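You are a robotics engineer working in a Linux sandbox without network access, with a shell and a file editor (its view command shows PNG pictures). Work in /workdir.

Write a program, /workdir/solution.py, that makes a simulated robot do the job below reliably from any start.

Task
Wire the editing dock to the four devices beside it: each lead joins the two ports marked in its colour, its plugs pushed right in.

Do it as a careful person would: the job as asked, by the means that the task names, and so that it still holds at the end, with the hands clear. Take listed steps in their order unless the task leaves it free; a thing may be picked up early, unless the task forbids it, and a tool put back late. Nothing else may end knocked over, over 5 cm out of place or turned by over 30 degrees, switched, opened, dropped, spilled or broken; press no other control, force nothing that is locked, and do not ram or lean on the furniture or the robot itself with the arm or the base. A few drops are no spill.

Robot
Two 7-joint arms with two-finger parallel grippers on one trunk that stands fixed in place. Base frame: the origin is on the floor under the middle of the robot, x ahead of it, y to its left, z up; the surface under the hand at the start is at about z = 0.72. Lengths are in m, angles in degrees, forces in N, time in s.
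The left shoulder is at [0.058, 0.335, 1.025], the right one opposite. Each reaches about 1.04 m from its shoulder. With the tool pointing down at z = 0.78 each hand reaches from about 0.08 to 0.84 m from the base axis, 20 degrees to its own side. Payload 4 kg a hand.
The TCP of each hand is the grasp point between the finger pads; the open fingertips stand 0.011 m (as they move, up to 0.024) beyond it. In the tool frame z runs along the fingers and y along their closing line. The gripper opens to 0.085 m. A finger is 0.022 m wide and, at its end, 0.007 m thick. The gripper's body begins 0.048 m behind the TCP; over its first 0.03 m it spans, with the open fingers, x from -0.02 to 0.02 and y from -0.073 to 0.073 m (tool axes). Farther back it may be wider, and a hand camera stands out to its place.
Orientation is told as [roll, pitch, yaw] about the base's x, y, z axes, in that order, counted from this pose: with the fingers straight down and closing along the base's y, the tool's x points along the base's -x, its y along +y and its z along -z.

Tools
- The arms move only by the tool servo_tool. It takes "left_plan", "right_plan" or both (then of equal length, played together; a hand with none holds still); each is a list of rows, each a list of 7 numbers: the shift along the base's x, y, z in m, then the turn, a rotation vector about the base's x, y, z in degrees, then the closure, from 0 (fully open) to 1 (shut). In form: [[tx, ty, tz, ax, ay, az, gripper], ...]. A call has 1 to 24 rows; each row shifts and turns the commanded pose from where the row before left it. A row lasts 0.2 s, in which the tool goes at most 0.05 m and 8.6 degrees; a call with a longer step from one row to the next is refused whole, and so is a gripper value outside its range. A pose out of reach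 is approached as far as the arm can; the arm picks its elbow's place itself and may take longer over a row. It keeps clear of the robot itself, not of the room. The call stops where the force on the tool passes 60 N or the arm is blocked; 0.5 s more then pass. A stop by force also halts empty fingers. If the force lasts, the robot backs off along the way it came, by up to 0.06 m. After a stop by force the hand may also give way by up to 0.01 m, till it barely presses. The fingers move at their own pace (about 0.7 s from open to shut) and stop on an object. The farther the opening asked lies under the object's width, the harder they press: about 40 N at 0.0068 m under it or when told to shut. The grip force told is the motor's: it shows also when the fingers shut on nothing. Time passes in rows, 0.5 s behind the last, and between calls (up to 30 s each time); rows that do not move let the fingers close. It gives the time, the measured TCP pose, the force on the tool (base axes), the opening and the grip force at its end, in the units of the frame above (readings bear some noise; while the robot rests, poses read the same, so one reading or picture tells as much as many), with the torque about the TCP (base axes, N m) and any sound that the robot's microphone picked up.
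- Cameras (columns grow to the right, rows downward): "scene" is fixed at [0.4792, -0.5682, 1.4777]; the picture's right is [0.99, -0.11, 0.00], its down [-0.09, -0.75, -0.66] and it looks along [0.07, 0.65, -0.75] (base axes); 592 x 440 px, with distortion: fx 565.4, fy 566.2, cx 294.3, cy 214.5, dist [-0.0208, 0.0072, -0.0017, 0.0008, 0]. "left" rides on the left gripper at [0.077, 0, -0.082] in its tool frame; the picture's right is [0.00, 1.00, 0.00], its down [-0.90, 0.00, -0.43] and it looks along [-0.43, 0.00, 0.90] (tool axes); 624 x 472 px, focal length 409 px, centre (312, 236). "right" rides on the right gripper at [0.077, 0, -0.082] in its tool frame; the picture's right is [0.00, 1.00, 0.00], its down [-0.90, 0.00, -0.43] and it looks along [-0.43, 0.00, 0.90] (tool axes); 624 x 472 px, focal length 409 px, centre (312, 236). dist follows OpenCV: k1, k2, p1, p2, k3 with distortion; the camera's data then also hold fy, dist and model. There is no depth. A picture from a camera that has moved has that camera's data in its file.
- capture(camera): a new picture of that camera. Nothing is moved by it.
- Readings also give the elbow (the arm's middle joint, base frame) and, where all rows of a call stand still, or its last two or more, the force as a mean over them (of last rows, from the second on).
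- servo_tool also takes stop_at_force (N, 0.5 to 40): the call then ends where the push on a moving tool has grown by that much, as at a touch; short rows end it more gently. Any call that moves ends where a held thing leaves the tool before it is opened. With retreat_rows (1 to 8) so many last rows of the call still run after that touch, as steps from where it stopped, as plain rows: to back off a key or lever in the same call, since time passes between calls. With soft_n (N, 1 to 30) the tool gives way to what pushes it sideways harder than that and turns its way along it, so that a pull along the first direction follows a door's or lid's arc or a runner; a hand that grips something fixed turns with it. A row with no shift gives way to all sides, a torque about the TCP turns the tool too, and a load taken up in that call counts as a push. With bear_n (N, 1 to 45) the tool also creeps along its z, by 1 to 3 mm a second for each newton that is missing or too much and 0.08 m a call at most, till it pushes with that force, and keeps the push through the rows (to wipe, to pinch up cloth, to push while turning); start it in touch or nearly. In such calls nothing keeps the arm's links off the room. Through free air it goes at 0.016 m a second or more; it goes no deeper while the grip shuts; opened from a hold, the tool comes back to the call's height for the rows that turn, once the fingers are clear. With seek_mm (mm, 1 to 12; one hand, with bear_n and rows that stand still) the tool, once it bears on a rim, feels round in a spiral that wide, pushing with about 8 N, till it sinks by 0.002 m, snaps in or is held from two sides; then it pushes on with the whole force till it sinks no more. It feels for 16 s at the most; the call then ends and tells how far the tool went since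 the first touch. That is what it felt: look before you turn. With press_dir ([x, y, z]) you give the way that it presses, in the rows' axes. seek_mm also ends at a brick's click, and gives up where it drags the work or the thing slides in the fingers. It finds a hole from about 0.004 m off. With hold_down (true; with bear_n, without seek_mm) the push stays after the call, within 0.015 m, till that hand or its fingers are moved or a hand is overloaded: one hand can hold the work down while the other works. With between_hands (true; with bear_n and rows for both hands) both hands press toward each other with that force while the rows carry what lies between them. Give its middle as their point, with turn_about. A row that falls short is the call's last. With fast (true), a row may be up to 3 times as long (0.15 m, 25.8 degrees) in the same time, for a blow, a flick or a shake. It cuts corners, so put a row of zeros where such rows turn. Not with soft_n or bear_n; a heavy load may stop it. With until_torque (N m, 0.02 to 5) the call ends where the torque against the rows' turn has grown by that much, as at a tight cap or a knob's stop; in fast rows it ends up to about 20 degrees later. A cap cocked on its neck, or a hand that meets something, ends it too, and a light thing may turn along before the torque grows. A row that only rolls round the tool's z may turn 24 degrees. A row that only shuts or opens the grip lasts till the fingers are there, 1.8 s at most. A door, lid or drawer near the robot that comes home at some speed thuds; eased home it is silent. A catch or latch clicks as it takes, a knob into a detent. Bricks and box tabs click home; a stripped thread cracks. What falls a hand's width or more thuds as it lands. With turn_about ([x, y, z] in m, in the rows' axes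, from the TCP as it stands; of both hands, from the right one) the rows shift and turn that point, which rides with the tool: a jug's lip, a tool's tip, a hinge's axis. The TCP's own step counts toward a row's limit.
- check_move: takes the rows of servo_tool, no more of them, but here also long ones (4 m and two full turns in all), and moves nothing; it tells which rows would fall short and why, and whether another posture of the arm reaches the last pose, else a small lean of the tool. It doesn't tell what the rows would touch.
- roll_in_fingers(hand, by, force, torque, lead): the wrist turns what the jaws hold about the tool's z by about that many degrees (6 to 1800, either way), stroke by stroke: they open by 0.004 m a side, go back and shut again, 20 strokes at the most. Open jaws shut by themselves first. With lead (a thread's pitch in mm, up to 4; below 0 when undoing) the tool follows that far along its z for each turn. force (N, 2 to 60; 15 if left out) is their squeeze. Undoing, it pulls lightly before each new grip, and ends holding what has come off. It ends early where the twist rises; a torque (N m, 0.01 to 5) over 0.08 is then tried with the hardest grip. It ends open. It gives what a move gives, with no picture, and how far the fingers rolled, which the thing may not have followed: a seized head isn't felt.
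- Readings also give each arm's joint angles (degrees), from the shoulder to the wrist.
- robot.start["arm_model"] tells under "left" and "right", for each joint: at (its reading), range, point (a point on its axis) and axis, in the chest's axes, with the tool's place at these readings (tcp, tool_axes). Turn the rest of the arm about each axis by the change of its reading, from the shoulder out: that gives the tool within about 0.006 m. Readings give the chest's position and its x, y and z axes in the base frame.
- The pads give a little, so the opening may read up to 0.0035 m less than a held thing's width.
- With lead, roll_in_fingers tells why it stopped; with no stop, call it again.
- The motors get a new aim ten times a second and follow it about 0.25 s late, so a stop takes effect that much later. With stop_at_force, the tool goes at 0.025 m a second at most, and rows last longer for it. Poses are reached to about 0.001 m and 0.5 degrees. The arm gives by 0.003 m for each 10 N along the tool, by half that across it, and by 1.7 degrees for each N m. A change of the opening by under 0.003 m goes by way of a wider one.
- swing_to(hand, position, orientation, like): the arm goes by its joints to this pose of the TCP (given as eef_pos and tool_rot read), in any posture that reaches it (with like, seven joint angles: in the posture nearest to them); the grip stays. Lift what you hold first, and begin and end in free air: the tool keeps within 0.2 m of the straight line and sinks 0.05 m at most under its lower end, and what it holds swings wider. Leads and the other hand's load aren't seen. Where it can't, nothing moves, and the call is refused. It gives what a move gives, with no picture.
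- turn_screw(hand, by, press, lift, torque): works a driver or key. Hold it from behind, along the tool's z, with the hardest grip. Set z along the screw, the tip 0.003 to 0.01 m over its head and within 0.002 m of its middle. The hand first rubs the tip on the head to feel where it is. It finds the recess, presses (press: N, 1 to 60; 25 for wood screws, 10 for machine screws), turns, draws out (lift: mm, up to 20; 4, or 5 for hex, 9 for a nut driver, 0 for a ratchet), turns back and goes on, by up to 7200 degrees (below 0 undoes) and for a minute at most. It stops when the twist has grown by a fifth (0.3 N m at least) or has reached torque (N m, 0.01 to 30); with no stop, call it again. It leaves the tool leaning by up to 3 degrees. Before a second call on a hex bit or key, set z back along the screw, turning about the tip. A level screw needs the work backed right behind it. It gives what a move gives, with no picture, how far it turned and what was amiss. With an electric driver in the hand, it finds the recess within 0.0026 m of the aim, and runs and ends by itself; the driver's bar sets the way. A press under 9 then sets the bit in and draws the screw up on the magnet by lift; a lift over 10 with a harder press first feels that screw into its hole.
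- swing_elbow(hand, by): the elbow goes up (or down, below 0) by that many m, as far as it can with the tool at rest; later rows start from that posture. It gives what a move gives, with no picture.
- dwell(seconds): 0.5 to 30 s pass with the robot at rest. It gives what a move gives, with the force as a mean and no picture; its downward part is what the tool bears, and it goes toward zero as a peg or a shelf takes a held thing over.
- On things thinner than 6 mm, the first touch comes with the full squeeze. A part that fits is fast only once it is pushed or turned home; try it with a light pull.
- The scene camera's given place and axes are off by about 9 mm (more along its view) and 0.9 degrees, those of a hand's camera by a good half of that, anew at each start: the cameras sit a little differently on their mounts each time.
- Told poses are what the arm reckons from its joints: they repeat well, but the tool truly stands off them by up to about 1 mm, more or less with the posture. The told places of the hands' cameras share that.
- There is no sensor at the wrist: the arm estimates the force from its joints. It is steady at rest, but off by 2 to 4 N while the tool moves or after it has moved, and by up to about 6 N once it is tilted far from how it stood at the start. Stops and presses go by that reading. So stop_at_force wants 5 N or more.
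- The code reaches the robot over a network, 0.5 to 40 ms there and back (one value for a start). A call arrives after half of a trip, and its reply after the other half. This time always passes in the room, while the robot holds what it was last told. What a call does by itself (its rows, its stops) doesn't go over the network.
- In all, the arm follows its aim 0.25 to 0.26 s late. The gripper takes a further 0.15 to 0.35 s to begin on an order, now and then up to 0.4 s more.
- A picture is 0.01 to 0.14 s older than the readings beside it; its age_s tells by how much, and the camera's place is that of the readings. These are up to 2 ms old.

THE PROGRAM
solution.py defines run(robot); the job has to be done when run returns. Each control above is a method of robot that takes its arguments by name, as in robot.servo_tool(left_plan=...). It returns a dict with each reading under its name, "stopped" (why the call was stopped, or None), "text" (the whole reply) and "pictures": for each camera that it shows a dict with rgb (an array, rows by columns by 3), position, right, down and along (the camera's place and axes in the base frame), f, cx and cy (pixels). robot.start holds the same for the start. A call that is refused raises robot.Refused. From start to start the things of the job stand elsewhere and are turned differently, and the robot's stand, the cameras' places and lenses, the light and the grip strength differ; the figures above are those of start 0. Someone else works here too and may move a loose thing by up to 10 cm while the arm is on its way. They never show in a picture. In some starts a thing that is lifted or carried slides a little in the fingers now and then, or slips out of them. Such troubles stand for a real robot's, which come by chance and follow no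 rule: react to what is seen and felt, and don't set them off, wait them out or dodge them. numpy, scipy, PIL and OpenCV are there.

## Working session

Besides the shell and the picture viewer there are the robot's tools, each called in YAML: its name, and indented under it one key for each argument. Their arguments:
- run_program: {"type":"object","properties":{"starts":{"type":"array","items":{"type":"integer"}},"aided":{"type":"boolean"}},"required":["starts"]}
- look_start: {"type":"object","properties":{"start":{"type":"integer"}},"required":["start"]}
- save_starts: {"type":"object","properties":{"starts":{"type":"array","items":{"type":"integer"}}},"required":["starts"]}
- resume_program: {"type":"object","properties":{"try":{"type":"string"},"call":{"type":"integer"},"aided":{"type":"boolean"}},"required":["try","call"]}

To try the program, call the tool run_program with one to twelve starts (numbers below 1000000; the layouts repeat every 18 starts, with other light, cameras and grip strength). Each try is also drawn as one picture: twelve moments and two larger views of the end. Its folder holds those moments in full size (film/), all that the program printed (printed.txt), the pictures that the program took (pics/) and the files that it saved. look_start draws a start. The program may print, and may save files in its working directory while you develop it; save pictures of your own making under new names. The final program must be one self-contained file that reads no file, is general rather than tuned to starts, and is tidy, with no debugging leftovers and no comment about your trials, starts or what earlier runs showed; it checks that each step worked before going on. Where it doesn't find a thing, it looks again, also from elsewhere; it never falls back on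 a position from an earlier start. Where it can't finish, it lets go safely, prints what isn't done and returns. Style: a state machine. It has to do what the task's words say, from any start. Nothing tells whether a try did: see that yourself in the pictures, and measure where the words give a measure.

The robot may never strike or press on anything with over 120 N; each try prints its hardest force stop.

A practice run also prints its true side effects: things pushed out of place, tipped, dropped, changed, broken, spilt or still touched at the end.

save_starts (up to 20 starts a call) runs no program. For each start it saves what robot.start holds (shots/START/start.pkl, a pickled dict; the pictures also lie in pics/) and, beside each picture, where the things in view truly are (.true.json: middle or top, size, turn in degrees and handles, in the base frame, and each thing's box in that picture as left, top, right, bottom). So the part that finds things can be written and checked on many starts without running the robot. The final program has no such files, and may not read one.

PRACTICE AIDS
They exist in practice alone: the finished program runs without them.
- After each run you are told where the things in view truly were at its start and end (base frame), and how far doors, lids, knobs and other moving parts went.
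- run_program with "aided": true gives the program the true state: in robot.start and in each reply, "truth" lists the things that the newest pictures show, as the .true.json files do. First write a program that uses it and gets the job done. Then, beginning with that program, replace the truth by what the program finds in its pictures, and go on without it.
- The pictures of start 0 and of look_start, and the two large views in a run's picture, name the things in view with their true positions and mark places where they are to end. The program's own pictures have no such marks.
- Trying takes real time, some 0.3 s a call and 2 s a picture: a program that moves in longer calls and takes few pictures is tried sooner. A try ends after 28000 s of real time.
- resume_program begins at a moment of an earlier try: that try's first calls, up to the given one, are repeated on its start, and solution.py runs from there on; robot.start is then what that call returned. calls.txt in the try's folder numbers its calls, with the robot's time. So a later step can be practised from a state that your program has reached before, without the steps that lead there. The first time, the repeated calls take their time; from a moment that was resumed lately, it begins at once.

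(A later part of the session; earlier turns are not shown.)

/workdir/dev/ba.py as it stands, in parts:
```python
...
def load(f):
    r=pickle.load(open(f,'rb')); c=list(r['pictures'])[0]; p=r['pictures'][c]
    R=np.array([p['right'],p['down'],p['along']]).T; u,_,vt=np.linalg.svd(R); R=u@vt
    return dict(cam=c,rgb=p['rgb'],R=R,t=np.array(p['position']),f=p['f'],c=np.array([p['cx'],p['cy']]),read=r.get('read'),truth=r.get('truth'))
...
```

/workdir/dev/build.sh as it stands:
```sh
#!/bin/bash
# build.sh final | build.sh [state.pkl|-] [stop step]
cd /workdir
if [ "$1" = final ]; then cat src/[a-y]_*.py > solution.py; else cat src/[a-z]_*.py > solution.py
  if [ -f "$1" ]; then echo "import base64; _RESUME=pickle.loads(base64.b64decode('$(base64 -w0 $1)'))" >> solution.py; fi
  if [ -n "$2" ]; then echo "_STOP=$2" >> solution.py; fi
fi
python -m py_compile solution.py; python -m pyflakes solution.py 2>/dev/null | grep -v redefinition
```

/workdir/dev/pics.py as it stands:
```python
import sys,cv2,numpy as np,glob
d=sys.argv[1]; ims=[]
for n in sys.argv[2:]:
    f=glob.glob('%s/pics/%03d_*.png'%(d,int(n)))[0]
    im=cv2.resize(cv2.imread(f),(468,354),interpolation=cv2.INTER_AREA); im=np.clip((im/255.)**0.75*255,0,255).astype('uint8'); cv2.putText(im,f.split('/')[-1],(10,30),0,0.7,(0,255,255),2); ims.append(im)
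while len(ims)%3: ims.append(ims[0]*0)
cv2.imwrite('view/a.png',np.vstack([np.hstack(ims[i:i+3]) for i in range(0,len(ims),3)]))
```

View /workdir/runs/023_start5005/film.png

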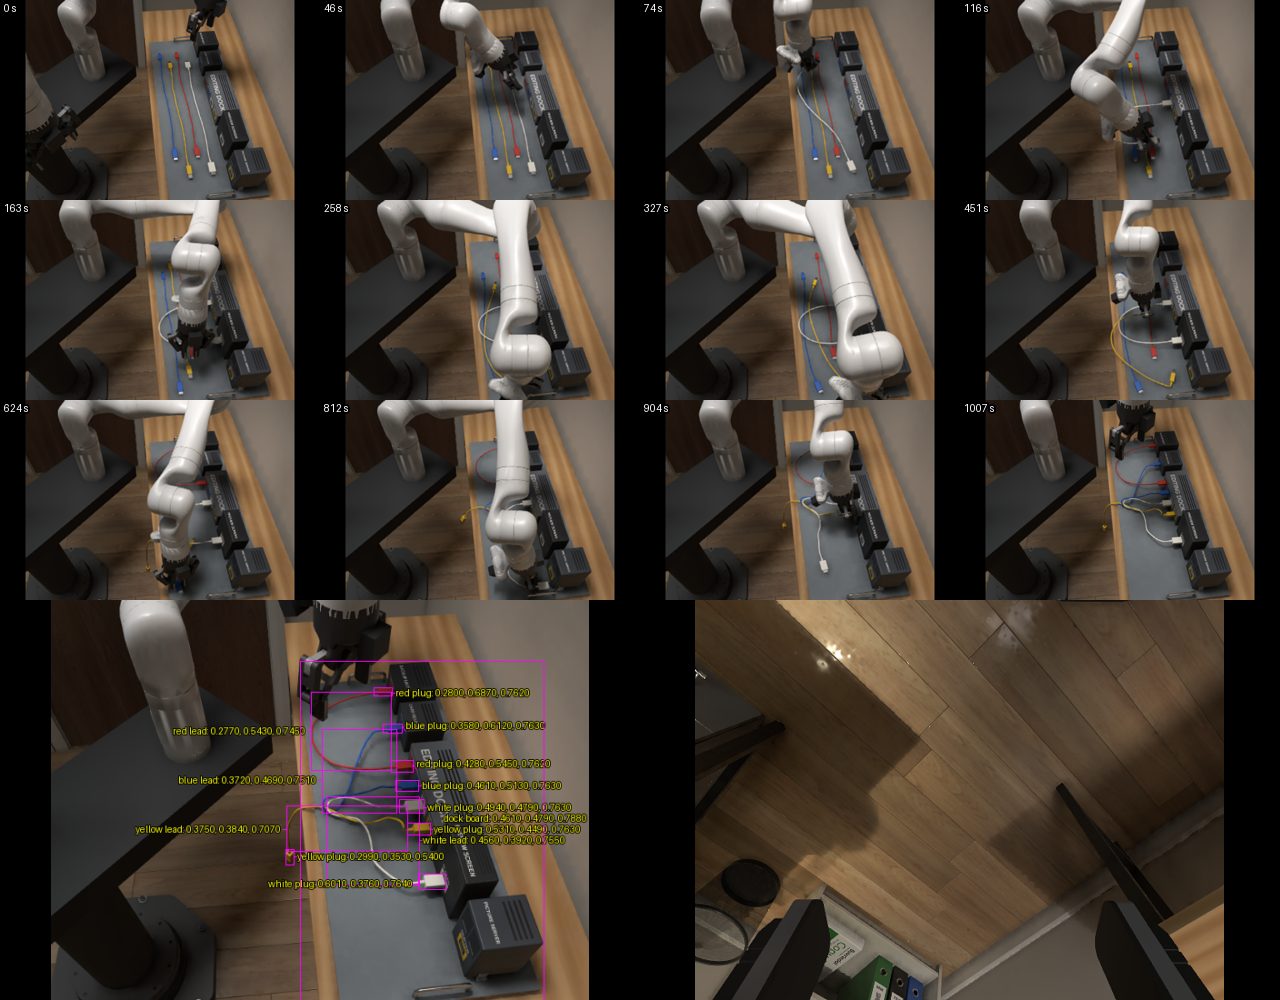

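View /workdir/runs/023_start5017/film.png

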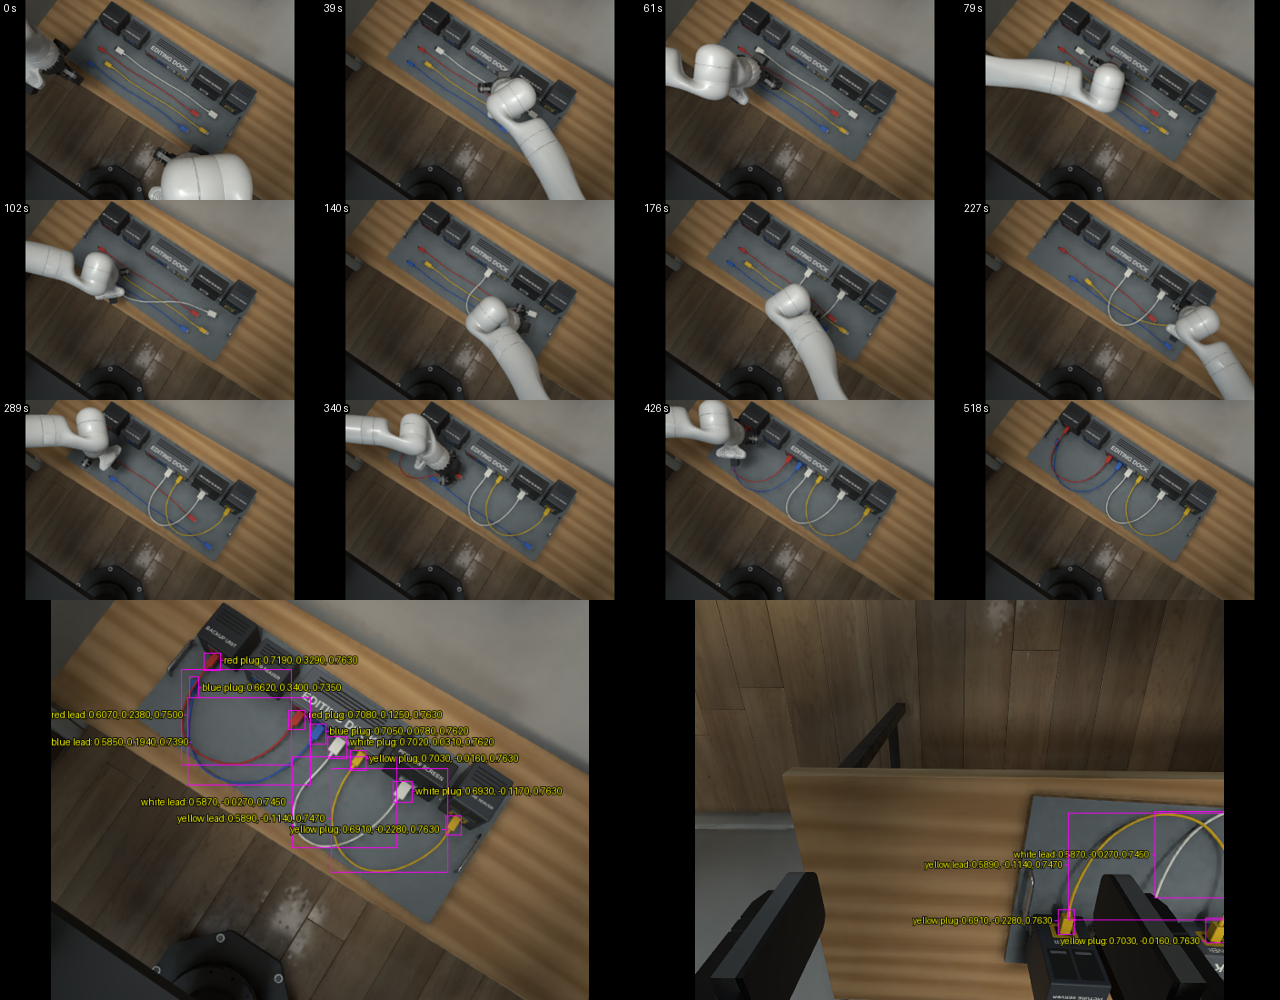

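```bash
cd /workdir; head -c 300 runs/023_start5005/calls.txt; echo; awk 'NR>=125 && NR<=260' runs/023_start5005/calls.txt | cut -c1-150; ls runs/023_start5005/pics | grep png | tr '\n' ' '
```

```text
1 12.9 s swing_to
2 14.4 s servo_tool
3 15.9 s swing_elbow
4 24.4 s swing_to
5 25.9 s servo_tool
6 27.4 s swing_elbow
7 28.5 s servo_tool
8 29.5 s dwell
9 29.5 s capture
10 30.6 s servo_tool
11 32.7 s servo_tool
12 34.6 s swing_elbow
13 35.3 s servo_tool
14 36.3 s dwell
15 36.3 s capture
16 38.2 s s
125 173.8 s dwell
126 173.8 s capture
127 175.6 s servo_tool
128 176.6 s dwell
129 176.6 s capture
130 178.3 s servo_tool
131 179.4 s servo_tool
132 180.3 s servo_tool
133 181.0 s servo_tool
134 198.5 s servo_tool
135 201.6 s servo_tool
136 203.1 s servo_tool
137 204.4 s servo_tool
138 205.4 s dwell
139 205.4 s capture
140 207.4 s servo_tool
141 208.4 s dwell
142 208.4 s capture
143 210.8 s servo_tool
144 212.7 s servo_tool
145 213.6 s servo_tool
146 231.7 s servo_tool
147 234.8 s servo_tool
148 236.3 s servo_tool
149 237.8 s servo_tool
150 238.8 s dwell
151 238.8 s capture
152 240.5 s servo_tool
153 243.0 s servo_tool
154 244.5 s servo_tool
155 245.2 s servo_tool
156 247.0 s servo_tool
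157 248.0 s dwell
158 248.0 s capture
159 248.9 s servo_tool
160 250.2 s servo_tool
161 251.2 s dwell
162 251.2 s capture
163 254.1 s servo_tool
164 255.1 s dwell
165 255.1 s capture
166 256.3 s servo_tool
167 257.3 s dwell
168 257.3 s capture
169 258.4 s servo_tool
170 259.1 s servo_tool
171 261.2 s servo_tool
172 262.2 s servo_tool
173 263.7 s servo_tool
174 264.8 s servo_tool
175 267.3 s servo_tool
176 268.3 s dwell
177 268.3 s capture
178 270.1 s servo_tool
179 271.1 s dwell
180 271.1 s capture
181 272.9 s servo_tool
182 274.0 s servo_tool
183 274.9 s servo_tool
184 275.7 s servo_tool
185 293.0 s servo_tool
186 294.9 s servo_tool
187 296.6 s servo_tool
188 298.2 s servo_tool
189 299.2 s dwell
190 299.2 s capture
191 300.0 s servo_tool
192 301.3 s servo_tool
193 302.3 s dwell
194 302.3 s capture
195 304.8 s servo_tool
196 305.8 s dwell
197 305.8 s capture
198 307.0 s servo_tool
199 308.0 s dwell
200 308.0 s capture
201 309.0 s servo_tool
202 309.7 s servo_tool
203 311.8 s servo_tool
204 312.7 s servo_tool
205 314.2 s servo_tool
206 315.7 s servo_tool
207 317.9 s servo_tool
208 320.4 s servo_tool
209 321.4 s dwell
210 321.4 s capture
211 322.2 s servo_tool
212 323.6 s servo_tool
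213 324.6 s dwell
214 324.6 s capture
215 327.2 s servo_tool
216 328.2 s dwell
217 328.2 s capture
218 329.3 s servo_tool
219 330.3 s dwell
220 330.3 s capture
221 331.6 s servo_tool
222 333.7 s servo_tool
223 334.6 s servo_tool
224 336.1 s servo_tool
225 337.6 s servo_tool
226 339.2 s servo_tool
227 340.9 s servo_tool
228 341.9 s dwell
229 341.9 s capture
230 342.8 s servo_tool
231 344.1 s servo_tool
232 345.1 s dwell
233 345.1 s capture
234 347.6 s servo_tool
235 348.6 s dwell
236 348.6 s capture
237 349.7 s servo_tool
238 350.7 s dwell
239 350.7 s capture
240 351.7 s servo_tool
241 352.4 s servo_tool
242 353.1 s servo_tool
243 355.4 s servo_tool
244 356.3 s servo_tool
245 357.8 s servo_tool
246 359.1 s servo_tool
247 360.8 s servo_tool
248 363.1 s servo_tool
249 364.1 s dwell
250 364.1 s capture
251 367.5 s servo_tool
252 368.5 s dwell
253 368.5 s capture
254 369.6 s servo_tool
255 370.6 s dwell
256 370.6 s capture
257 371.6 s servo_tool
258 373.7 s servo_tool
259 374.6 s servo_tool
260 376.3 s servo_tool
000_left.png 000_right.png 000_scene.png 012_left.png 019_left.png 022_left.png 026_left.png 029_left.png 033_left.png 036_left.png 040_left.png 044_left.png 048_left.png 051_left.png 063_left.png 067_left.png 079_left.png 082_left.png 086_left.png 089_left.png 099_left.png 110_left.png 114_left.png 118_left.png 121_left.png 133_left.png 136_left.png 140_left.png 149_left.png 152_left.png 163_left.png 166_left.png 177_left.png 185_left.png 189_left.png 192_left.png 195_left.png 205_left.png 208_left.png 220_left.png 224_left.png 227_left.png 230_left.png 241_left.png 245_left.png 249_left.png 252_left.png 261_left.png 266_left.png 269_left.png 272_left.png 284_left.png 287_left.png 290_left.png 301_left.png 310_left.png 314_left.png 317_left.png 320_left.png 329_left.png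 334_left.png 337_left.png 340_left.png 343_left.png 352_left.png 357_left.png 361_left.png 364_left.png 367_left.png 378_left.png 382_left.png 385_left.png 388_left.png 396_left.png 399_left.png 409_left.png 414_left.png 417_left.png 426_left.png 429_left.png 441_left.png 444_left.png 447_left.png 450_left.png 461_left.png 464_left.png 475_left.png 479_left.png 482_left.png 485_left.png 495_left.png 504_left.png 508_left.png 513_left.png 516_left.png 525_left.png 534_left.png 539_left.png 542_left.png 545_left.png 548_left.png 559_left.png 563_left.png 566_left.png 569_left.png 580_left.png 583_left.png 591_left.png 595_left.png 604_left.png 608_left.png 611_left.png 614_left.png 623_left.png 626_left.png 635_left.png 639_left.png 642_left.png 646_left.png 649_left.png 652_left.png 662_left.png 665_left.png 675_left.png 678_left.png 681_left.png 684_left.png 694_left.png 703_left.png 707_left.png 712_left.png 715_left.png 719_left.png 722_left.png 725_left.png 728_left.png 736_left.png 745_left.png 749_left.png 753_left.png 757_left.png 
```

```bash
cd /workdir; python dev/pics.py runs/023_start5005 133 136 140 149 152 163 166 177 185 189 192 195; awk 'NR>=108 && NR<=126' runs/023_start5005/calls.txt
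```

```text
108 149.5 s servo_tool
109 151.1 s servo_tool
110 154.2 s servo_tool
111 155.2 s dwell
112 155.2 s capture
113 159.5 s servo_tool
114 160.5 s dwell
115 160.5 s capture
116 161.6 s servo_tool
117 162.6 s dwell
118 162.6 s capture
119 163.6 s servo_tool
120 165.7 s servo_tool
121 166.6 s servo_tool
122 168.1 s servo_tool
123 169.2 s servo_tool
124 172.8 s servo_tool
125 173.8 s dwell
126 173.8 s capture
```

View /workdir/view/a.png

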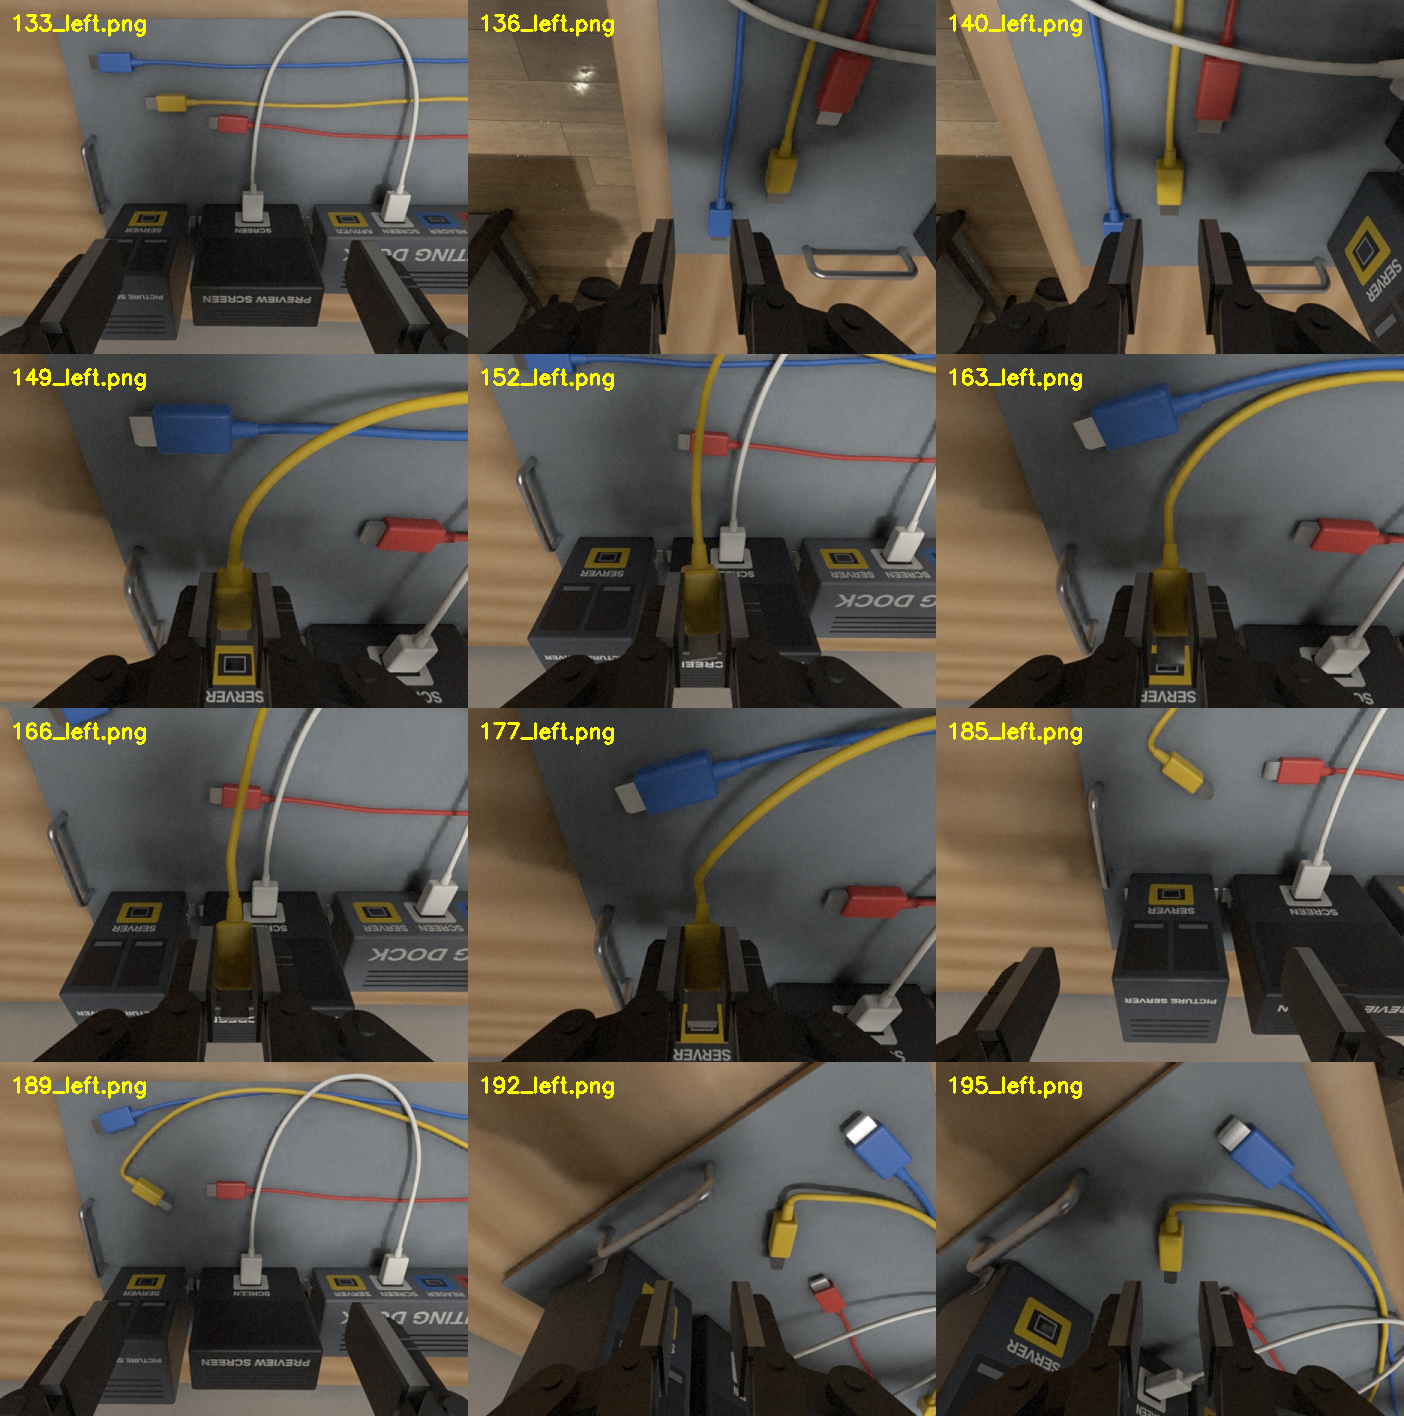

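```bash
cd /workdir; cp solution.py dev/final_023.py; bash dev/build.sh -; ls
```

```text
__pycache__
dev
pics
runs
shots
solution.py
src
start0
view
```

run_program:
  starts: [5005,5017]
  aided: true

```text
start 5005: the program ran to its end; ended at 591 s after 434 calls; force stops 0; side effects: none; picture: runs/024_start5005/film.png
truly, at the start (base frame, m): red lead middle [0.409, 0.47, 0.733]; red plug middle [0.567, 0.316, 0.736], turned -134.0 degrees; red plug middle [0.253, 0.622, 0.735], turned 46.0 degrees; blue lead middle [0.359, 0.418, 0.733]; blue plug middle [0.517, 0.265, 0.736], turned -134.0 degrees; blue plug middle [0.202, 0.57, 0.735], turned 46.0 degrees; white lead middle [0.478, 0.453, 0.734]; white plug middle [0.321, 0.605, 0.736], turned 46.0 degrees; white plug middle [0.635, 0.301, 0.736], turned -134.0 degrees; yellow lead middle [0.428, 0.402, 0.734]; yellow plug middle [0.268, 0.557, 0.737], turned 46.0 degrees; yellow plug middle [0.588, 0.247, 0.737], turned -134.0 degrees; dock board middle [0.461, 0.478, 0.788], turned -44.0 degrees
truly, at the end (base frame, m): red lead middle [0.275, 0.544, 0.746]; red plug middle [0.427, 0.545, 0.762], turned -44.0 degrees; red plug middle [0.28, 0.687, 0.762], turned -44.0 degrees; blue lead middle [0.298, 0.485, 0.739]; blue plug middle [0.461, 0.512, 0.763], turned -44.0 degrees; blue plug middle [0.227, 0.636, 0.735], turned -6.0 degrees; white lead middle [0.463, 0.353, 0.745]; white plug middle [0.494, 0.479, 0.762], turned -44.0 degrees; white plug middle [0.601, 0.375, 0.763], turned -44.0 degrees; yellow lead middle [0.529, 0.299, 0.747]; yellow plug middle [0.531, 0.449, 0.763], turned -44.0 degrees; yellow plug middle [0.683, 0.301, 0.763], turned -44.0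 degrees; dock board middle [0.461, 0.479, 0.788], turned -44.0 degrees
The plug is not right in the dock (blue).
The plug for the card reader lies where the hand has no room.
The plug for the card reader lies where the hand has no room.
The plug for the card reader lies where the hand has no room.
Not done: no plug in the card reader.

start 5017: the program ran to its end; ended at 468 s after 339 calls; force stops 0; side effects: none; picture: runs/024_start5017/film.png
truly, at the start (base frame, m): red lead middle [0.639, 0.089, 0.733]; red plug middle [0.627, -0.131, 0.736], turned 177.0 degrees; red plug middle [0.652, 0.307, 0.735], turned -3.0 degrees; blue lead middle [0.568, 0.093, 0.733]; blue plug middle [0.555, -0.127, 0.736], turned 177.0 degrees; blue plug middle [0.58, 0.311, 0.735], turned -3.0 degrees; white lead middle [0.672, 0.026, 0.734]; white plug middle [0.684, 0.244, 0.736], turned -3.0 degrees; white plug middle [0.66, -0.192, 0.736], turned 177.0 degrees; yellow lead middle [0.6, 0.03, 0.734]; yellow plug middle [0.612, 0.252, 0.737], turned -3.0 degrees; yellow plug middle [0.588, -0.192, 0.737], turned 177.0 degrees; dock board middle [0.68, 0.056, 0.788], turned -93.0 degrees
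truly, at the end (base frame, m): red lead middle [0.608, 0.241, 0.747]; red plug middle [0.708, 0.125, 0.763], turned -94.0 degrees; red plug middle [0.719, 0.329, 0.762], turned -93.0 degrees; blue lead middle [0.598, 0.157, 0.746]; blue plug middle [0.705, 0.078, 0.763], turned -93.0 degrees; blue plug middle [0.713, 0.222, 0.763], turned -93.0 degrees; white lead middle [0.587, -0.028, 0.746]; white plug middle [0.702, 0.031, 0.763], turned -94.0 degrees; white plug middle [0.693, -0.118, 0.763], turned -92.0 degrees; yellow lead middle [0.589, -0.114, 0.747]; yellow plug middle [0.703, -0.016, 0.763], turned -93.0 degrees; yellow plug middle [0.691, -0.228, 0.763], turned -93.0 degrees
All four leads are connected.
```

```bash
cd /workdir; grep -n "=====" runs/024_start5005/log.txt; awk '/===== picture server/,/===== dock \(yellow\)/' runs/024_start5005/log.txt | cut -c1-220; awk '/===== dock \(blue\)/,0' runs/024_start5005/log.txt | cut -c1-200 | head -150
```

```text
15:===== dock (white) try 1
39:===== preview screen try 1
63:===== place aside try 1
79:===== picture server try 1
106:===== dock (yellow) try 1
130:===== backup unit try 1
158:===== dock (red) try 1
182:===== dock (blue) try 1
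240:===== card reader try 1
252:===== card reader try 2
266:===== card reader try 3
280:===== card reader try 4
293:===== card reader try 5
305:===== card reader try 6
317:===== card reader try 7
331:===== card reader try 8
===== picture server try 1
find_plug left t=148 c=108 
   pic 22 left
   board 4 rings [0.1 0.6 0. ] [ 0. -0.  0.]
   fit yellow RJ45 1 seen 0.96 at [-117.6 -265.9    6.3] [-90.    0.4   0.9] moved [-1.1  0.4 -0.2] [-0.   0.4  0.9] err [ 1.  -0.5  0.5] [-0.3  0.4  0.9]
approach left t=152 c=111 
   pic 23 left
   pic 24 left
   fit yellow RJ45 2 seen 1.00 at [-118.2 -265.9    6.4] [-89.8  -1.2  -0.4] moved [-0.  -0.5  0.1] [ 0.2 -1.6 -1.3] err [ 1.  -1.   0.5] [-0.1 -1.2 -0.4]
take left t=159 c=117 slide -0 aside 0 tilt 15 roll 0 [-92 -75 -19]
carry left t=165 c=121 w 0.0148 held [17.4 -0.  -3.3] [  0.  -16.5  -0.3] dev [0.6 0.4 0.7] [0.1 0.3 0.2]
aim left t=166 c=122  [-89 -73 -20]
   pic 25 left
   fit yellow RJ45 1 seen 0.87 at [ -85.8 -283.9   48.3] [-0.3 -0.2  0.6] moved [-1.  -0.1 -0.1] [-0.1 -0.4  0.8] err [-1.2 -0.7  0.1] [ 0.5 -2.2  0.6]
   board 0 rings [ 0. -0.  0.] [-0. -0.  0.]
   board 0 rings [ 0. -0.  0.] [-0. -0.  0.]
   pic 26 left
   board 3 rings [-0.6  0.   0. ] [-0. -0.  0.]
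insert left t=175 c=129 w 0.0148 held [16.4 -0.1 -3.1] [ -0.1 -16.9   0.4] [ -78  -85 -116]
   call 133 left F [-1.3 -1.4 -1.8] w 0.0148 stopped in row 3 (left hand): it sank and bears again, or is held from two sides; the commanded pose is now the measured one ['the left tool went since the first touch: [0.007
release left t=182 c=133 plug at [ 0.4 -0.6 -0.2] [ 0.  -1.1  0.6] stretch 0.571
   pic 27 left
   board 2 rings [-0.3 -0.2  0. ] [ 0.2 -0.   0. ]
   fit yellow RJ45 1 seen 1.00 at [  -0.2 -283.2   32. ] [-0.2 -0.1  0.1] moved [ 0.8 -0.2 -0. ] [-0.2 -0.1  0.1] err [-0.3 -0.6  0.1] [-0.2 -0.1  0.1]
   fit yellow RJ45 1 seen 1.00 at [  -0.4 -283.2   32.1] [-0.2  0.1  0.1] moved [12.6 -0.2  0.1] [-0.2  0.1  0.1] err [-0.5 -0.6  0.3] [-0.2  0.1  0.1]
>> Connected: picture server.
next_port left t=188 c=139 
===== dock (yellow) try 1
===== dock (blue) try 1
find_plug left t=309 c=232 
   pic 44 left
   board 5 rings [0.2 0.1 0. ] [-0. -0.  0.]
   fit blue USB-A 1 seen 0.96 at [-153.5 -314.7    4.3] [-83.3  -1.7   0.1] moved [-1.3 -0.3 -0.7] [-0.8 -1.7  0.1] err [ 1.3 -0.7 -0.5] [ 0.4 -1.7  0.1]
   fit blue USB-C 1 seen 0.19 at [-153.7 -314.6    5.2] [-84.    0.7  -0.2] moved [-1.4 -0.5  0.2] [-1.5  0.7 -0.2] err [ 1.2 -0.9  0.4] [-0.3  0.7 -0.2]
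   fit blue USB-C 1 seen 0.19 at [-153.6 -314.7    5. ] [-84.    0.5  -0.2] moved [-5.2 -0.4 -0. ] [-1.5  0.5 -0.2] err [ 1.3 -0.8  0.2] [-0.2  0.5 -0.2]
   fit blue USB-C 1 seen 0.19 at [-153.7 -314.4    5.4] [-84.1   0.8  -0.2] moved [ 2.5 -0.5  0.4] [-1.6  0.8 -0.2] err [ 1.1 -0.9  0.6] [-0.3  0.8 -0.2]
approach left t=312 c=235 
   pic 45 left
   pic 46 left
   fit blue USB-A 2 seen 1.00 at [-153.6 -314.6    5.3] [-83.1  -1.1  -0.4] moved [-0.1 -0.1  0.9] [ 0.2  0.6 -0.5] err [ 1.2 -0.8  0.4] [ 0.6 -1.1 -0.4]
take left t=319 c=241 slide 0 aside 0 tilt 15 roll -0 [-88 -72 -34]
carry left t=325 c=245 w 0.0168 held [18.1 -0.  -3.6] [  0.  -16.2  -0.4] dev [-0.5  0.9 -0. ] [0.1 0.1 0.3]
aim left t=330 c=247  [ -89  -76 -115]
   pic 47 left
   fit blue USB-A 1 seen 0.91 at [-85.9  22.3  47.2] [ 0.2 -0.4  0.7] moved [-1.3 -0.4 -0.3] [ 0.2 -0.5  0.8] err [-0.9 -0.1  0.1] [ 1.  -1.4  0.7]
   board 0 rings [ 0. -0.  0.] [-0. -0.  0.]
   board 0 rings [ 0. -0.  0.] [-0. -0.  0.]
   pic 48 left
   board 4 rings [-0.3  0.1 -0. ] [ 0. -0.  0.]
insert left t=337 c=254 w 0.0172 held [16.8 -0.4 -3.5] [  0.2 -16.6   0.5] [ -82  -74 -122]
   call 258 left F [ 0.5 -1.6 -0.3] w 0.0168 stopped in row 3 (left hand): it sank and bears again, or is held from two sides; the commanded pose is now the measured one ['the left tool went since the
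release left t=349 c=258 plug at [-1.7 -0.2 -0.5] [-0.4  2.2 -0.6] stretch 0.339
   pic 49 left
   board 5 rings [ 0.1 -0.2  0. ] [-0. -0.  0.]
   fit blue USB-A 1 seen 1.00 at [-2.1 23.7 32.2] [-0.3  0.6 -0.1] moved [-1.1  0.2  0.2] [-0.3  0.6 -0.1] err [-0.7 -0.6  1.3] [ 0.5 -3.4 -0. ]
   fit blue USB-A 1 seen 1.00 at [-2.3 23.7 32.2] [-0.3  0.7 -0.1] moved [7.2 0.2 0.2] [-0.3  0.7 -0.1] err [-0.9 -0.6  1.4] [ 0.5 -3.3 -0. ]
>> The plug is not right in the dock (blue).
next_port left t=355 c=264 
check_port left t=355 c=264 
   pic 50 left
   board 5 rings [0.  0.3 0. ] [-0. -0.  0.]
   fit blue USB-A 1 seen 0.96 at [-2.1 23.6 32.2] [-0.8  0.6 -0. ] moved [-1.1  0.1  0.2] [-0.8  0.6 -0. ] err [-0.6 -0.4  1.3] [-0.  -3.4 -0. ]
   fit blue USB-A 1 seen 0.96 at [-2.4 23.6 32.2] [-0.8  0.6 -0. ] moved [7.1 0.1 0.2] [-0.8  0.6 -0. ] err [-0.9 -0.4  1.4] [-0.  -3.4 -0. ]
approach left t=358 c=268 
   pic 51 left
   pic 52 left
   fit blue USB-A 2 seen 0.95 at [-1.7 23.4 31.9] [-0.3  3.2 -1.1] moved [ 0.4 -0.1 -0.2] [ 0.5  2.7 -1. ] err [-0.3 -0.6  1.1] [ 0.5 -0.8 -1. ]
take left t=362 c=274 slide 0 aside -0 tilt 15 roll 0 [-83 -70 -99]
carry left t=369 c=279 w 0.0172 held [17.9 -0.  -1.6] [  0.  -11.5  -0.5] dev [0.4 0.4 0.2] [-0.2 -0.3 -0.1]
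   call 280 left F [ 0.5  1.6 -0.2] w 0.0172  ['heard: pop']
aim left t=371 c=280  [ -76  -69 -109]
   pic 53 left
   fit blue USB-A 1 seen 0.84 at [-85.6  22.9  47.3] [ 0.2 -0.2  0.4] moved [-0.1 -0.5 -0.3] [ 0.  -0.2  0.3] err [-0.1 -0.4  0.2] [-0.  -1.2  0.4]
   board 0 rings [ 0. -0.  0.] [ 0. -0.  0.]
   board 0 rings [ 0. -0.  0.] [ 0. -0.  0.]
   pic 54 left
   board 4 rings [ 0.2 -0.3  0. ] [ 0.1 -0.   0. ]
insert left t=378 c=287 w 0.0168 held [17.7 -0.5 -1.9] [  0.  -11.7  -0.2] [ -80  -69 -113]
   call 290 left F [-0.6 -1.   1. ] w 0.0168 stopped in row 3 (left hand): it sank and bears again, or is held from two sides; the commanded pose is now the measured one ['the left tool went since the
release left t=384 c=290 plug at [-0.4 -0.5 -0.5] [-0.1  0.7  1.2] stretch 0.380
   pic 55 left
   board 5 rings [0.1 0.1 0. ] [-0.1 -0.   0. ]
   fit blue USB-A 1 seen 1.00 at [-0.3 23.4 32.1] [-0.   0.4 -0. ] moved [ 0.7 -0.1  0.1] [-0.   0.4 -0. ] err [ 0.5 -0.4  1. ] [-0.2 -0.6 -0. ]
   fit blue USB-A 1 seen 1.00 at [-0.4 23.4 32.2] [-0.   0.5 -0. ] moved [ 9.1 -0.1  0.2] [-0.   0.5 -0. ] err [ 0.4 -0.4  1.1] [-0.2 -0.5 -0. ]
>> Connected: dock (blue).
next_port left t=391 c=296 
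===== card reader try 1
find_plug left t=391 c=296 
   pic 56 left
   board 5 rings [-0.4  0.2  0. ] [-0. -0.  0.]
   fit blue USB-C 1 seen 0.72 at [-77.8 288.1   4.2] [42.7 -0.5  0. ] moved [-2.4 -1.5 -0.3] [-2.3 -0.5  0. ] err [0.2 1.7 0.4] [ 4.5 -0.5  0. ]
approach left t=394 c=300 
   pic 57 left
   pic 58 left
   fit blue USB-C 2 seen 0.68 at [-77.4 286.8   4.1] [38.7 -1.2  0.2] moved [-0.6 -1.2 -0.1] [-4.1 -0.7  0.2] err [-0.3  0.5  0.3] [ 0.5 -1.2  0.2]
tug left t=400 c=306 
let_go left t=412 c=312 w 0.0000 at [-174.9  157.7   10.3] [68.9 28.2 -0.1]
next_port left t=415 c=314 
===== card reader try 2
find_plug left t=415 c=314 
   pic 59 left
   board 5 rings [1.  0.1 0. ] [ 0. -0.  0.]
   fit blue USB-C 1 seen 0.68 at [-77.4 287.7   4.3] [40.4 -0.4 -0.1] moved [-1.1 -2.  -0.2] [-4.6 -0.4 -0.1] err [0.9 0.7 0.5] [ 2.2 -0.4 -0.1]
   fit blue USB-C 1 seen 0.66 at [-77.5 288.1   4. ] [41.9 -0.7 -0.1] moved [-4.8 -1.7 -0.5] [-3.1 -0.7 -0.1] err [1.1 1.1 0.2] [ 3.7 -0.7 -0.1]
   fit blue USB-C 1 seen 0.68 at [-77.6 287.5   4.6] [40.4 -0.2 -0.1] moved [ 2.7 -2.   0.1] [-4.6 -0.2 -0.1] err [0.7 0.7 0.8] [ 2.2 -0.2 -0.1]
approach left t=420 c=317 
   pic 60 left
   pic 61 left
   fit blue USB-C 2 seen 0.68 at [-78.4 286.7   4.2] [38.9 -2.1  0.7] moved [-1.4 -0.1 -0.1] [-1.5 -1.7  0.7] err [-0.5  0.5  0.4] [ 0.7 -2.1  0.7]
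tug left t=431 c=325 
let_go left t=442 c=331 w 0.0000 at [-183.4  159.9   10.2] [68.8 28.2  0.2]
next_port left t=445 c=333 
===== card reader try 3
find_plug left t=445 c=333 
   pic 62 left
   board 5 rings [ 0.3 -0.   0. ] [-0. -0.  0.]
   fit blue USB-C 1 seen 0.66 at [-77.6 287.7   4.3] [40.6 -0.2  0.1] moved [-2.6 -1.9 -0.2] [-4.4 -0.2  0.1] err [1.2 0.5 0.5] [ 2.3 -0.2  0.1]
   fit blue USB-C 1 seen 0.66 at [-77.5 287.9   4.1] [40.7 -0.3  0.2] moved [-6.5 -1.8 -0.4] [-4.3 -0.3  0.2] err [1.3 0.6 0.2] [ 2.5 -0.3  0.2]
   fit blue USB-C 1 seen 0.66 at [-77.8 287.6   4.6] [40.6 -0.   0.1] moved [ 1.2 -1.9  0.1] [-4.4 -0.   0.1] err [1.  0.5 0.7] [ 2.4 -0.   0.1]
approach left t=450 c=336 
   pic 63 left
   pic 64 left
   fit blue USB-C 2 seen 0.69 at [-78.9 286.4   4.7] [38.5 -2.8  0.2] moved [-1.8 -0.2  0.4] [-2.  -2.6  0.1] err [-0.6  0.3  0.9] [ 0.3 -2.8  0.2]
tug left t=461 c=344 
let_go left t=474 c=352 w 0.0000 at [-176.3  156.4    9.7] [68.3 28.  -0.1]
next_port left t=477 c=354 
===== card reader try 4
find_plug left t=477 c=354 
   pic 65 left
   board 5 rings [-0.2 -0.   0. ] [ 0. -0.  0.]
   fit blue USB-C 1 seen 0.66 at [-77.9 287.9   4.4] [42.  -0.1  0.2] moved [-1.3 -1.6 -0.1] [-3.  -0.1  0.2] err [0.9 1.  0.6] [ 3.8 -0.1  0.2]
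   fit blue USB-C 1 seen 0.70 at [-77.5 287.7   4.1] [40.4 -0.4  0.1] moved [-5.1 -2.  -0.4] [-4.6 -0.4  0.1] err [1.1 0.6 0.3] [ 2.1 -0.4  0.1]
approach left t=482 c=357 
   pic 66 left
   pic 67 left
   fit blue USB-C 2 seen 0.62 at [-78.6 286.6   4.6] [39.  -2.1  1.7] moved [-1.6 -0.1  0.5] [-1.4 -1.7  1.6] err [-0.5  0.4  0.8] [ 0.7 -2.1  1.7]
tug left t=492 c=365 
>> The plug for the card reader lies where the hand has no room.
next_port left t=492 c=365 
===== card reader try 5
find_plug left t=492 c=365 
   pic 68 left
   board 5 rings [-0.7 -0.2  0. ] [ 0. -0.  0.]
   fit blue USB-C 1 seen 0.72 at [-77.5 287.9   4.2] [41.5 -0.6 -0.6] moved [-2.4 -1.9 -0.3] [-3.5 -0.6 -0.6] err [0.4 1.  0.3] [ 3.3 -0.6 -0.6]
approach left t=498 c=369 
   pic 69 left
   pic 70 left
   fit blue USB-C 2 seen 0.64 at [-77.4 287.    4.2] [38.4 -1.5 -0.1] moved [-0.5 -0.7  0. ] [-3.1 -0.9  0.5] err [-0.1  0.3  0.4] [ 0.2 -1.5 -0.1]
tug left t=504 c=375 
let_go left t=516 c=381 w 0.0000 at [-175.1  157.5    9.3] [69.  28.1 -0.1]
next_port left t=519 c=383 
===== card reader try 6
find_plug left t=519 c=383 
   pic 71 left
   board 5 rings [0.8 0.1 0. ] [-0. -0.  0.]
   fit blue USB-C 1 seen 0.70 at [-77.7 287.9   4.3] [40.9 -0.4  0.5] moved [-1.2 -1.7 -0.2] [-4.1 -0.4  0.5] err [ 1.2 -0.3  0.5] [ 2.6 -0.4  0.5]
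approach left t=524 c=386 
   pic 72 left
   pic 73 left
   fit blue USB-C 2 seen 0.65 at [-78.5 287.2   3.8] [38.9 -1.9  0.8] moved [-1.   0.  -0.5] [-2.  -1.5  0.3] err [ 0.2 -0.4  0. ] [ 0.6 -1.9  0.8]
tug left t=534 c=394 
>> The plug for the card reader lies where the hand has no room.
next_port left t=534 c=394 
===== card reader try 7
find_plug left t=534 c=394 
   pic 74 left
   board 5 rings [-0.9 -0.1  0. ] [ 0. -0.  0.]
   fit blue USB-C 1 seen 0.68 at [-77.3 287.6   4.2] [39.7 -0.5 -0.2] moved [-2.5 -2.3 -0.3] [-5.3 -0.5 -0.2] err [ 0.5 -0.3  0.4] [ 1.5 -0.5 -0.2]
   fit blue USB-C 1 seen 0.64 at [-77.5 288.2   3.9] [42.  -0.7 -0. ] moved [-6.2 -1.6 -0.6] [-3.  -0.7 -0. ] err [0.7 0.3 0.1] [ 3.8 -0.7 -0. ]
   fit blue USB-C 1 seen 0.74 at [-77.8 287.9   4.5] [41.8 -0.2  0. ] moved [ 1.4 -1.6 -0. ] [-3.2 -0.2  0. ] err [0.3 0.3 0.7] [ 3.6 -0.2  0. ]
approach left t=540 c=398 
   pic 75 left
   pic 76 left
   fit blue USB-C 2 seen 0.67 at [-77.9 286.7   4.7] [38.8 -2.5  1.6] moved [-0.9 -0.8  0.2] [-3.1 -2.3  1.5] err [-0.6 -0.6  0.9] [ 0.6 -2.5  1.6]
tug left t=546 c=404 
>> The plug for the card reader lies where the hand has no room.
next_port left t=546 c=404 
===== card reader try 8
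```

View /workdir/runs/024_start5005/film.png

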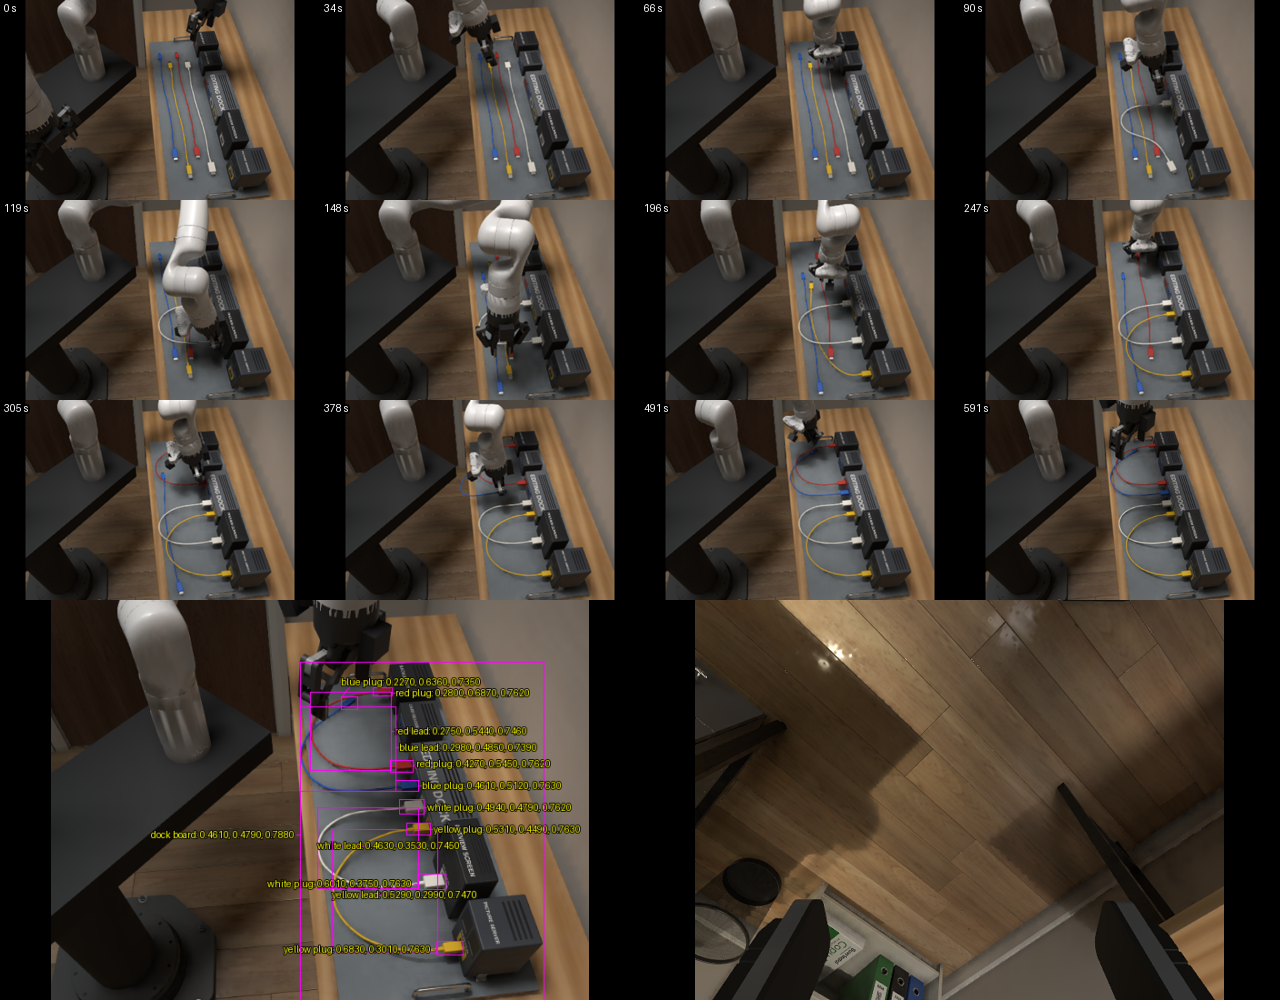

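```bash
cd /workdir; ls runs/024_start5005/pics/*.png | sed -n '56,64p' ; python - <<'E'
import pickle,cv2,numpy as np
ims=[]
for n in (44,56,57,58,59,61):
    c=pickle.load(open('runs/024_start5005/cap_%03d.pkl'%n,'rb'))
    im=list(c['pictures'].values())[0]['rgb'][...,::-1].copy(); im=np.clip((im/255.)**0.75*255,0,255).astype('uint8'); cv2.putText(im,str(n),(10,30),0,0.8,(0,255,255),2); ims.append(im)
cv2.imwrite('view/a.png',np.vstack([np.hstack(ims[i:i+2]) for i in range(0,6,2)]))
E
for d in runs/01[5-9]_* runs/02[0-4]_*; do [ -f $d/log.txt ] && echo "$d $(awk '/===== card reader try 1/,/^(take|tug)/' $d/log.txt | grep -E 'USB-C 2|^take|^tug' | sed -e 's/moved.*//' -e 's/.*seen/seen/' -e 's/t=.*c=[0-9]*//' | tr '\n' ' ')"; done
```

```text
runs/024_start5005/pics/320_left.png
runs/024_start5005/pics/323_left.png
runs/024_start5005/pics/334_left.png
runs/024_start5005/pics/338_left.png
runs/024_start5005/pics/341_left.png
runs/024_start5005/pics/345_left.png
runs/024_start5005/pics/357_left.png
runs/024_start5005/pics/362_left.png
runs/024_start5005/pics/365_left.png
runs/015_start22 seen 0.86 at [-68.3 282.5   5.3] [39.  -1.7  2.6]  take left  slide -46 aside 0 tilt 15 roll 0 [-55 -60 -88] 
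runs/016_start24 seen 1.00 at [-72.1  61.5   4.6] [86.5 -1.1 -1.2]  take left  slide -0 aside 0 tilt 15 roll 0 [ -44  -97 -136] 
runs/016_start27 seen 0.85 at [-25.6 112.5   4.4] [63.6 -1.3 -0.4]  take left  slide 0 aside 8 tilt 22 roll -5 [ -40  -83 -124] 
runs/016_start37 seen 0.99 at [-155.   263.8    5.9] [90.6 -1.9  4.5]  take left  slide -0 aside 0 tilt 15 roll 0 [ -67  -60 -168] 
runs/016_start41 seen 0.92 at [-21.4 266.1   4.4] [31.7 -1.3 -0.8]  take left  slide 0 aside -8 tilt 22 roll 10 [ -84  -74 -113] 
runs/017_start25 seen 0.86 at [-59.3 283.6   5.8] [38.4 -1.1 -1.6]  take left  slide -46 aside 0 tilt 15 roll -0 [-54 -61 -90] 
runs/017_start26 seen 0.74 at [-62.3 294.5   3.4] [45.8 -0.5  0.2]  take left  slide -58 aside 0 tilt 15 roll 0 [ -50  -64 -108] 
runs/017_start28 seen 0.69 at [-66.5 291.6   5. ] [40.5 -2.2  0.7]  take left  slide -58 aside -8 tilt 15 roll 10 [ -52  -61 -101] 
runs/017_start29 seen 0.52 at [-165.6  159.2    8.3] [112.7   0.6   1.3]  take left  slide 12 aside 0 tilt 15 roll 0 [ -41  -83 -170] 
runs/017_start30 seen 0.86 at [-63.9 284.4   3.4] [47.2 -0.1  5.5]  take left  slide -35 aside -0 tilt 15 roll -0 [ -48  -69 -109] 
runs/017_start31 
runs/017_start32 seen 0.74 at [-65.2 292.    4.1] [45.8 -0.9  0.8]  take left  slide -46 aside 0 tilt 15 roll 0 [ -52  -66 -106] 
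runs/017_start37 seen 1.00 at [-63.9 277.8   5.5] [54.2 -2.1  4.9]  take left  slide -11 aside 0 tilt 22 roll 0 [ -77  -68 -133] 
runs/018_start31 tug left   
runs/019_start1008 seen 0.84 at [-67.1 285.4   5.6] [43.  -1.5  3.8]  take left  slide -46 aside 0 tilt 15 roll 0 [ -52  -61 -102] 
runs/019_start1010 tug left   
runs/019_start1011 seen 0.68 at [-67.2 289.2   4.2] [38.8 -1.8  0.7]  take left  slide -60 aside -8 tilt 1 roll 14 [-50 -58 -99] 
runs/019_start1023 tug left   
runs/019_start1024 seen 0.72 at [-69.7 286.7   4.6] [41.  -2.   0.7]  take left  slide -46 aside -8 tilt 15 roll 10 [ -52  -65 -107] 
runs/019_start1025 seen 0.80 at [-66.9 283.2   4.8] [42.6 -1.3  2.4]  take left  slide -35 aside 0 tilt 15 roll 0 [ -52  -65 -100] 
runs/019_start1999 tug left   
runs/019_start2004 tug left   
runs/019_start2007 seen 0.93 at [-74.3 279.9   6.1] [45.7 -1.5  4.6]  take left  slide -35 aside 0 tilt 15 roll -0 [ -52  -64 -103] 
runs/019_start2009 seen 0.68 at [-64.9 289.1   4.1] [40.5 -2.4  0.4]  take left  slide -58 aside 0 tilt 15 roll 0 [ -53  -64 -106] 
runs/019_start2010 seen 0.76 at [-59.8 291.1   4.2] [43.8 -1.6  0.1]  take left  slide -46 aside 0 tilt 15 roll 0 [ -47  -68 -105] 
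runs/019_start2011 tug left   
runs/021_start3010 
runs/022_start3003 seen 0.68 at [-64.  289.8   5.7] [40.9 -2.3  3. ]  take left  slide -58 aside 0 tilt 15 roll -0 [-53 -61 -86] 
runs/022_start3010 tug left   
runs/022_start3012 seen 0.98 at [-48.6 284.9   5.8] [42.4 -1.8 -1.1]  take left  slide -35 aside -0 tilt 15 roll 0 [ -57  -62 -134] 
runs/022_start3013 seen 0.71 at [-60.  288.5   4.4] [41.1 -1.7 -0.5]  take left  slide -46 aside 0 tilt 15 roll 0 [-52 -62 -95] 
runs/022_start3014 seen 0.76 at [-70.6 289.6   3.5] [49.5 -1.8  0.2]  take left  slide -46 aside 0 tilt 15 roll 0 [ -50  -66 -113] 
runs/022_start3015 tug left   
runs/022_start3016 seen 0.81 at [-53.7 284.1   5.7] [40.8 -2.   3.5]  take left  slide -35 aside 0 tilt 15 roll 0 [-52 -62 -98] 
runs/022_start3017 seen 0.72 at [-77.6 291.3   2.7] [61.6 -5.1  0.5]  take left  slide -35 aside -0 tilt 15 roll 0 [ -47  -67 -120] 
runs/022_start4001 tug left   
runs/022_start4015 seen 0.94 at [-63.7 283.2   3.9] [45.2 -0.7 -2.5]  take left  slide -35 aside 0 tilt 15 roll -0 [ -81  -70 -126] 
runs/022_start4033 tug left   
runs/022_start4046 seen 0.90 at [-61.5 282.6   4.9] [37.9 -1.6  5.1]  take left  slide -46 aside 0 tilt 15 roll -0 [ -56  -67 -100] 
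runs/024_start5005 seen 0.68 at [-77.4 286.8   4.1] [38.7 -1.2  0.2]  tug left   
runs/024_start5017 seen 0.69 at [-70.9 287.7   4. ] [39.  -1.2  1.5]  take left  slide -72 aside -8 tilt 1 roll 14 [-55 -60 -90] 
```

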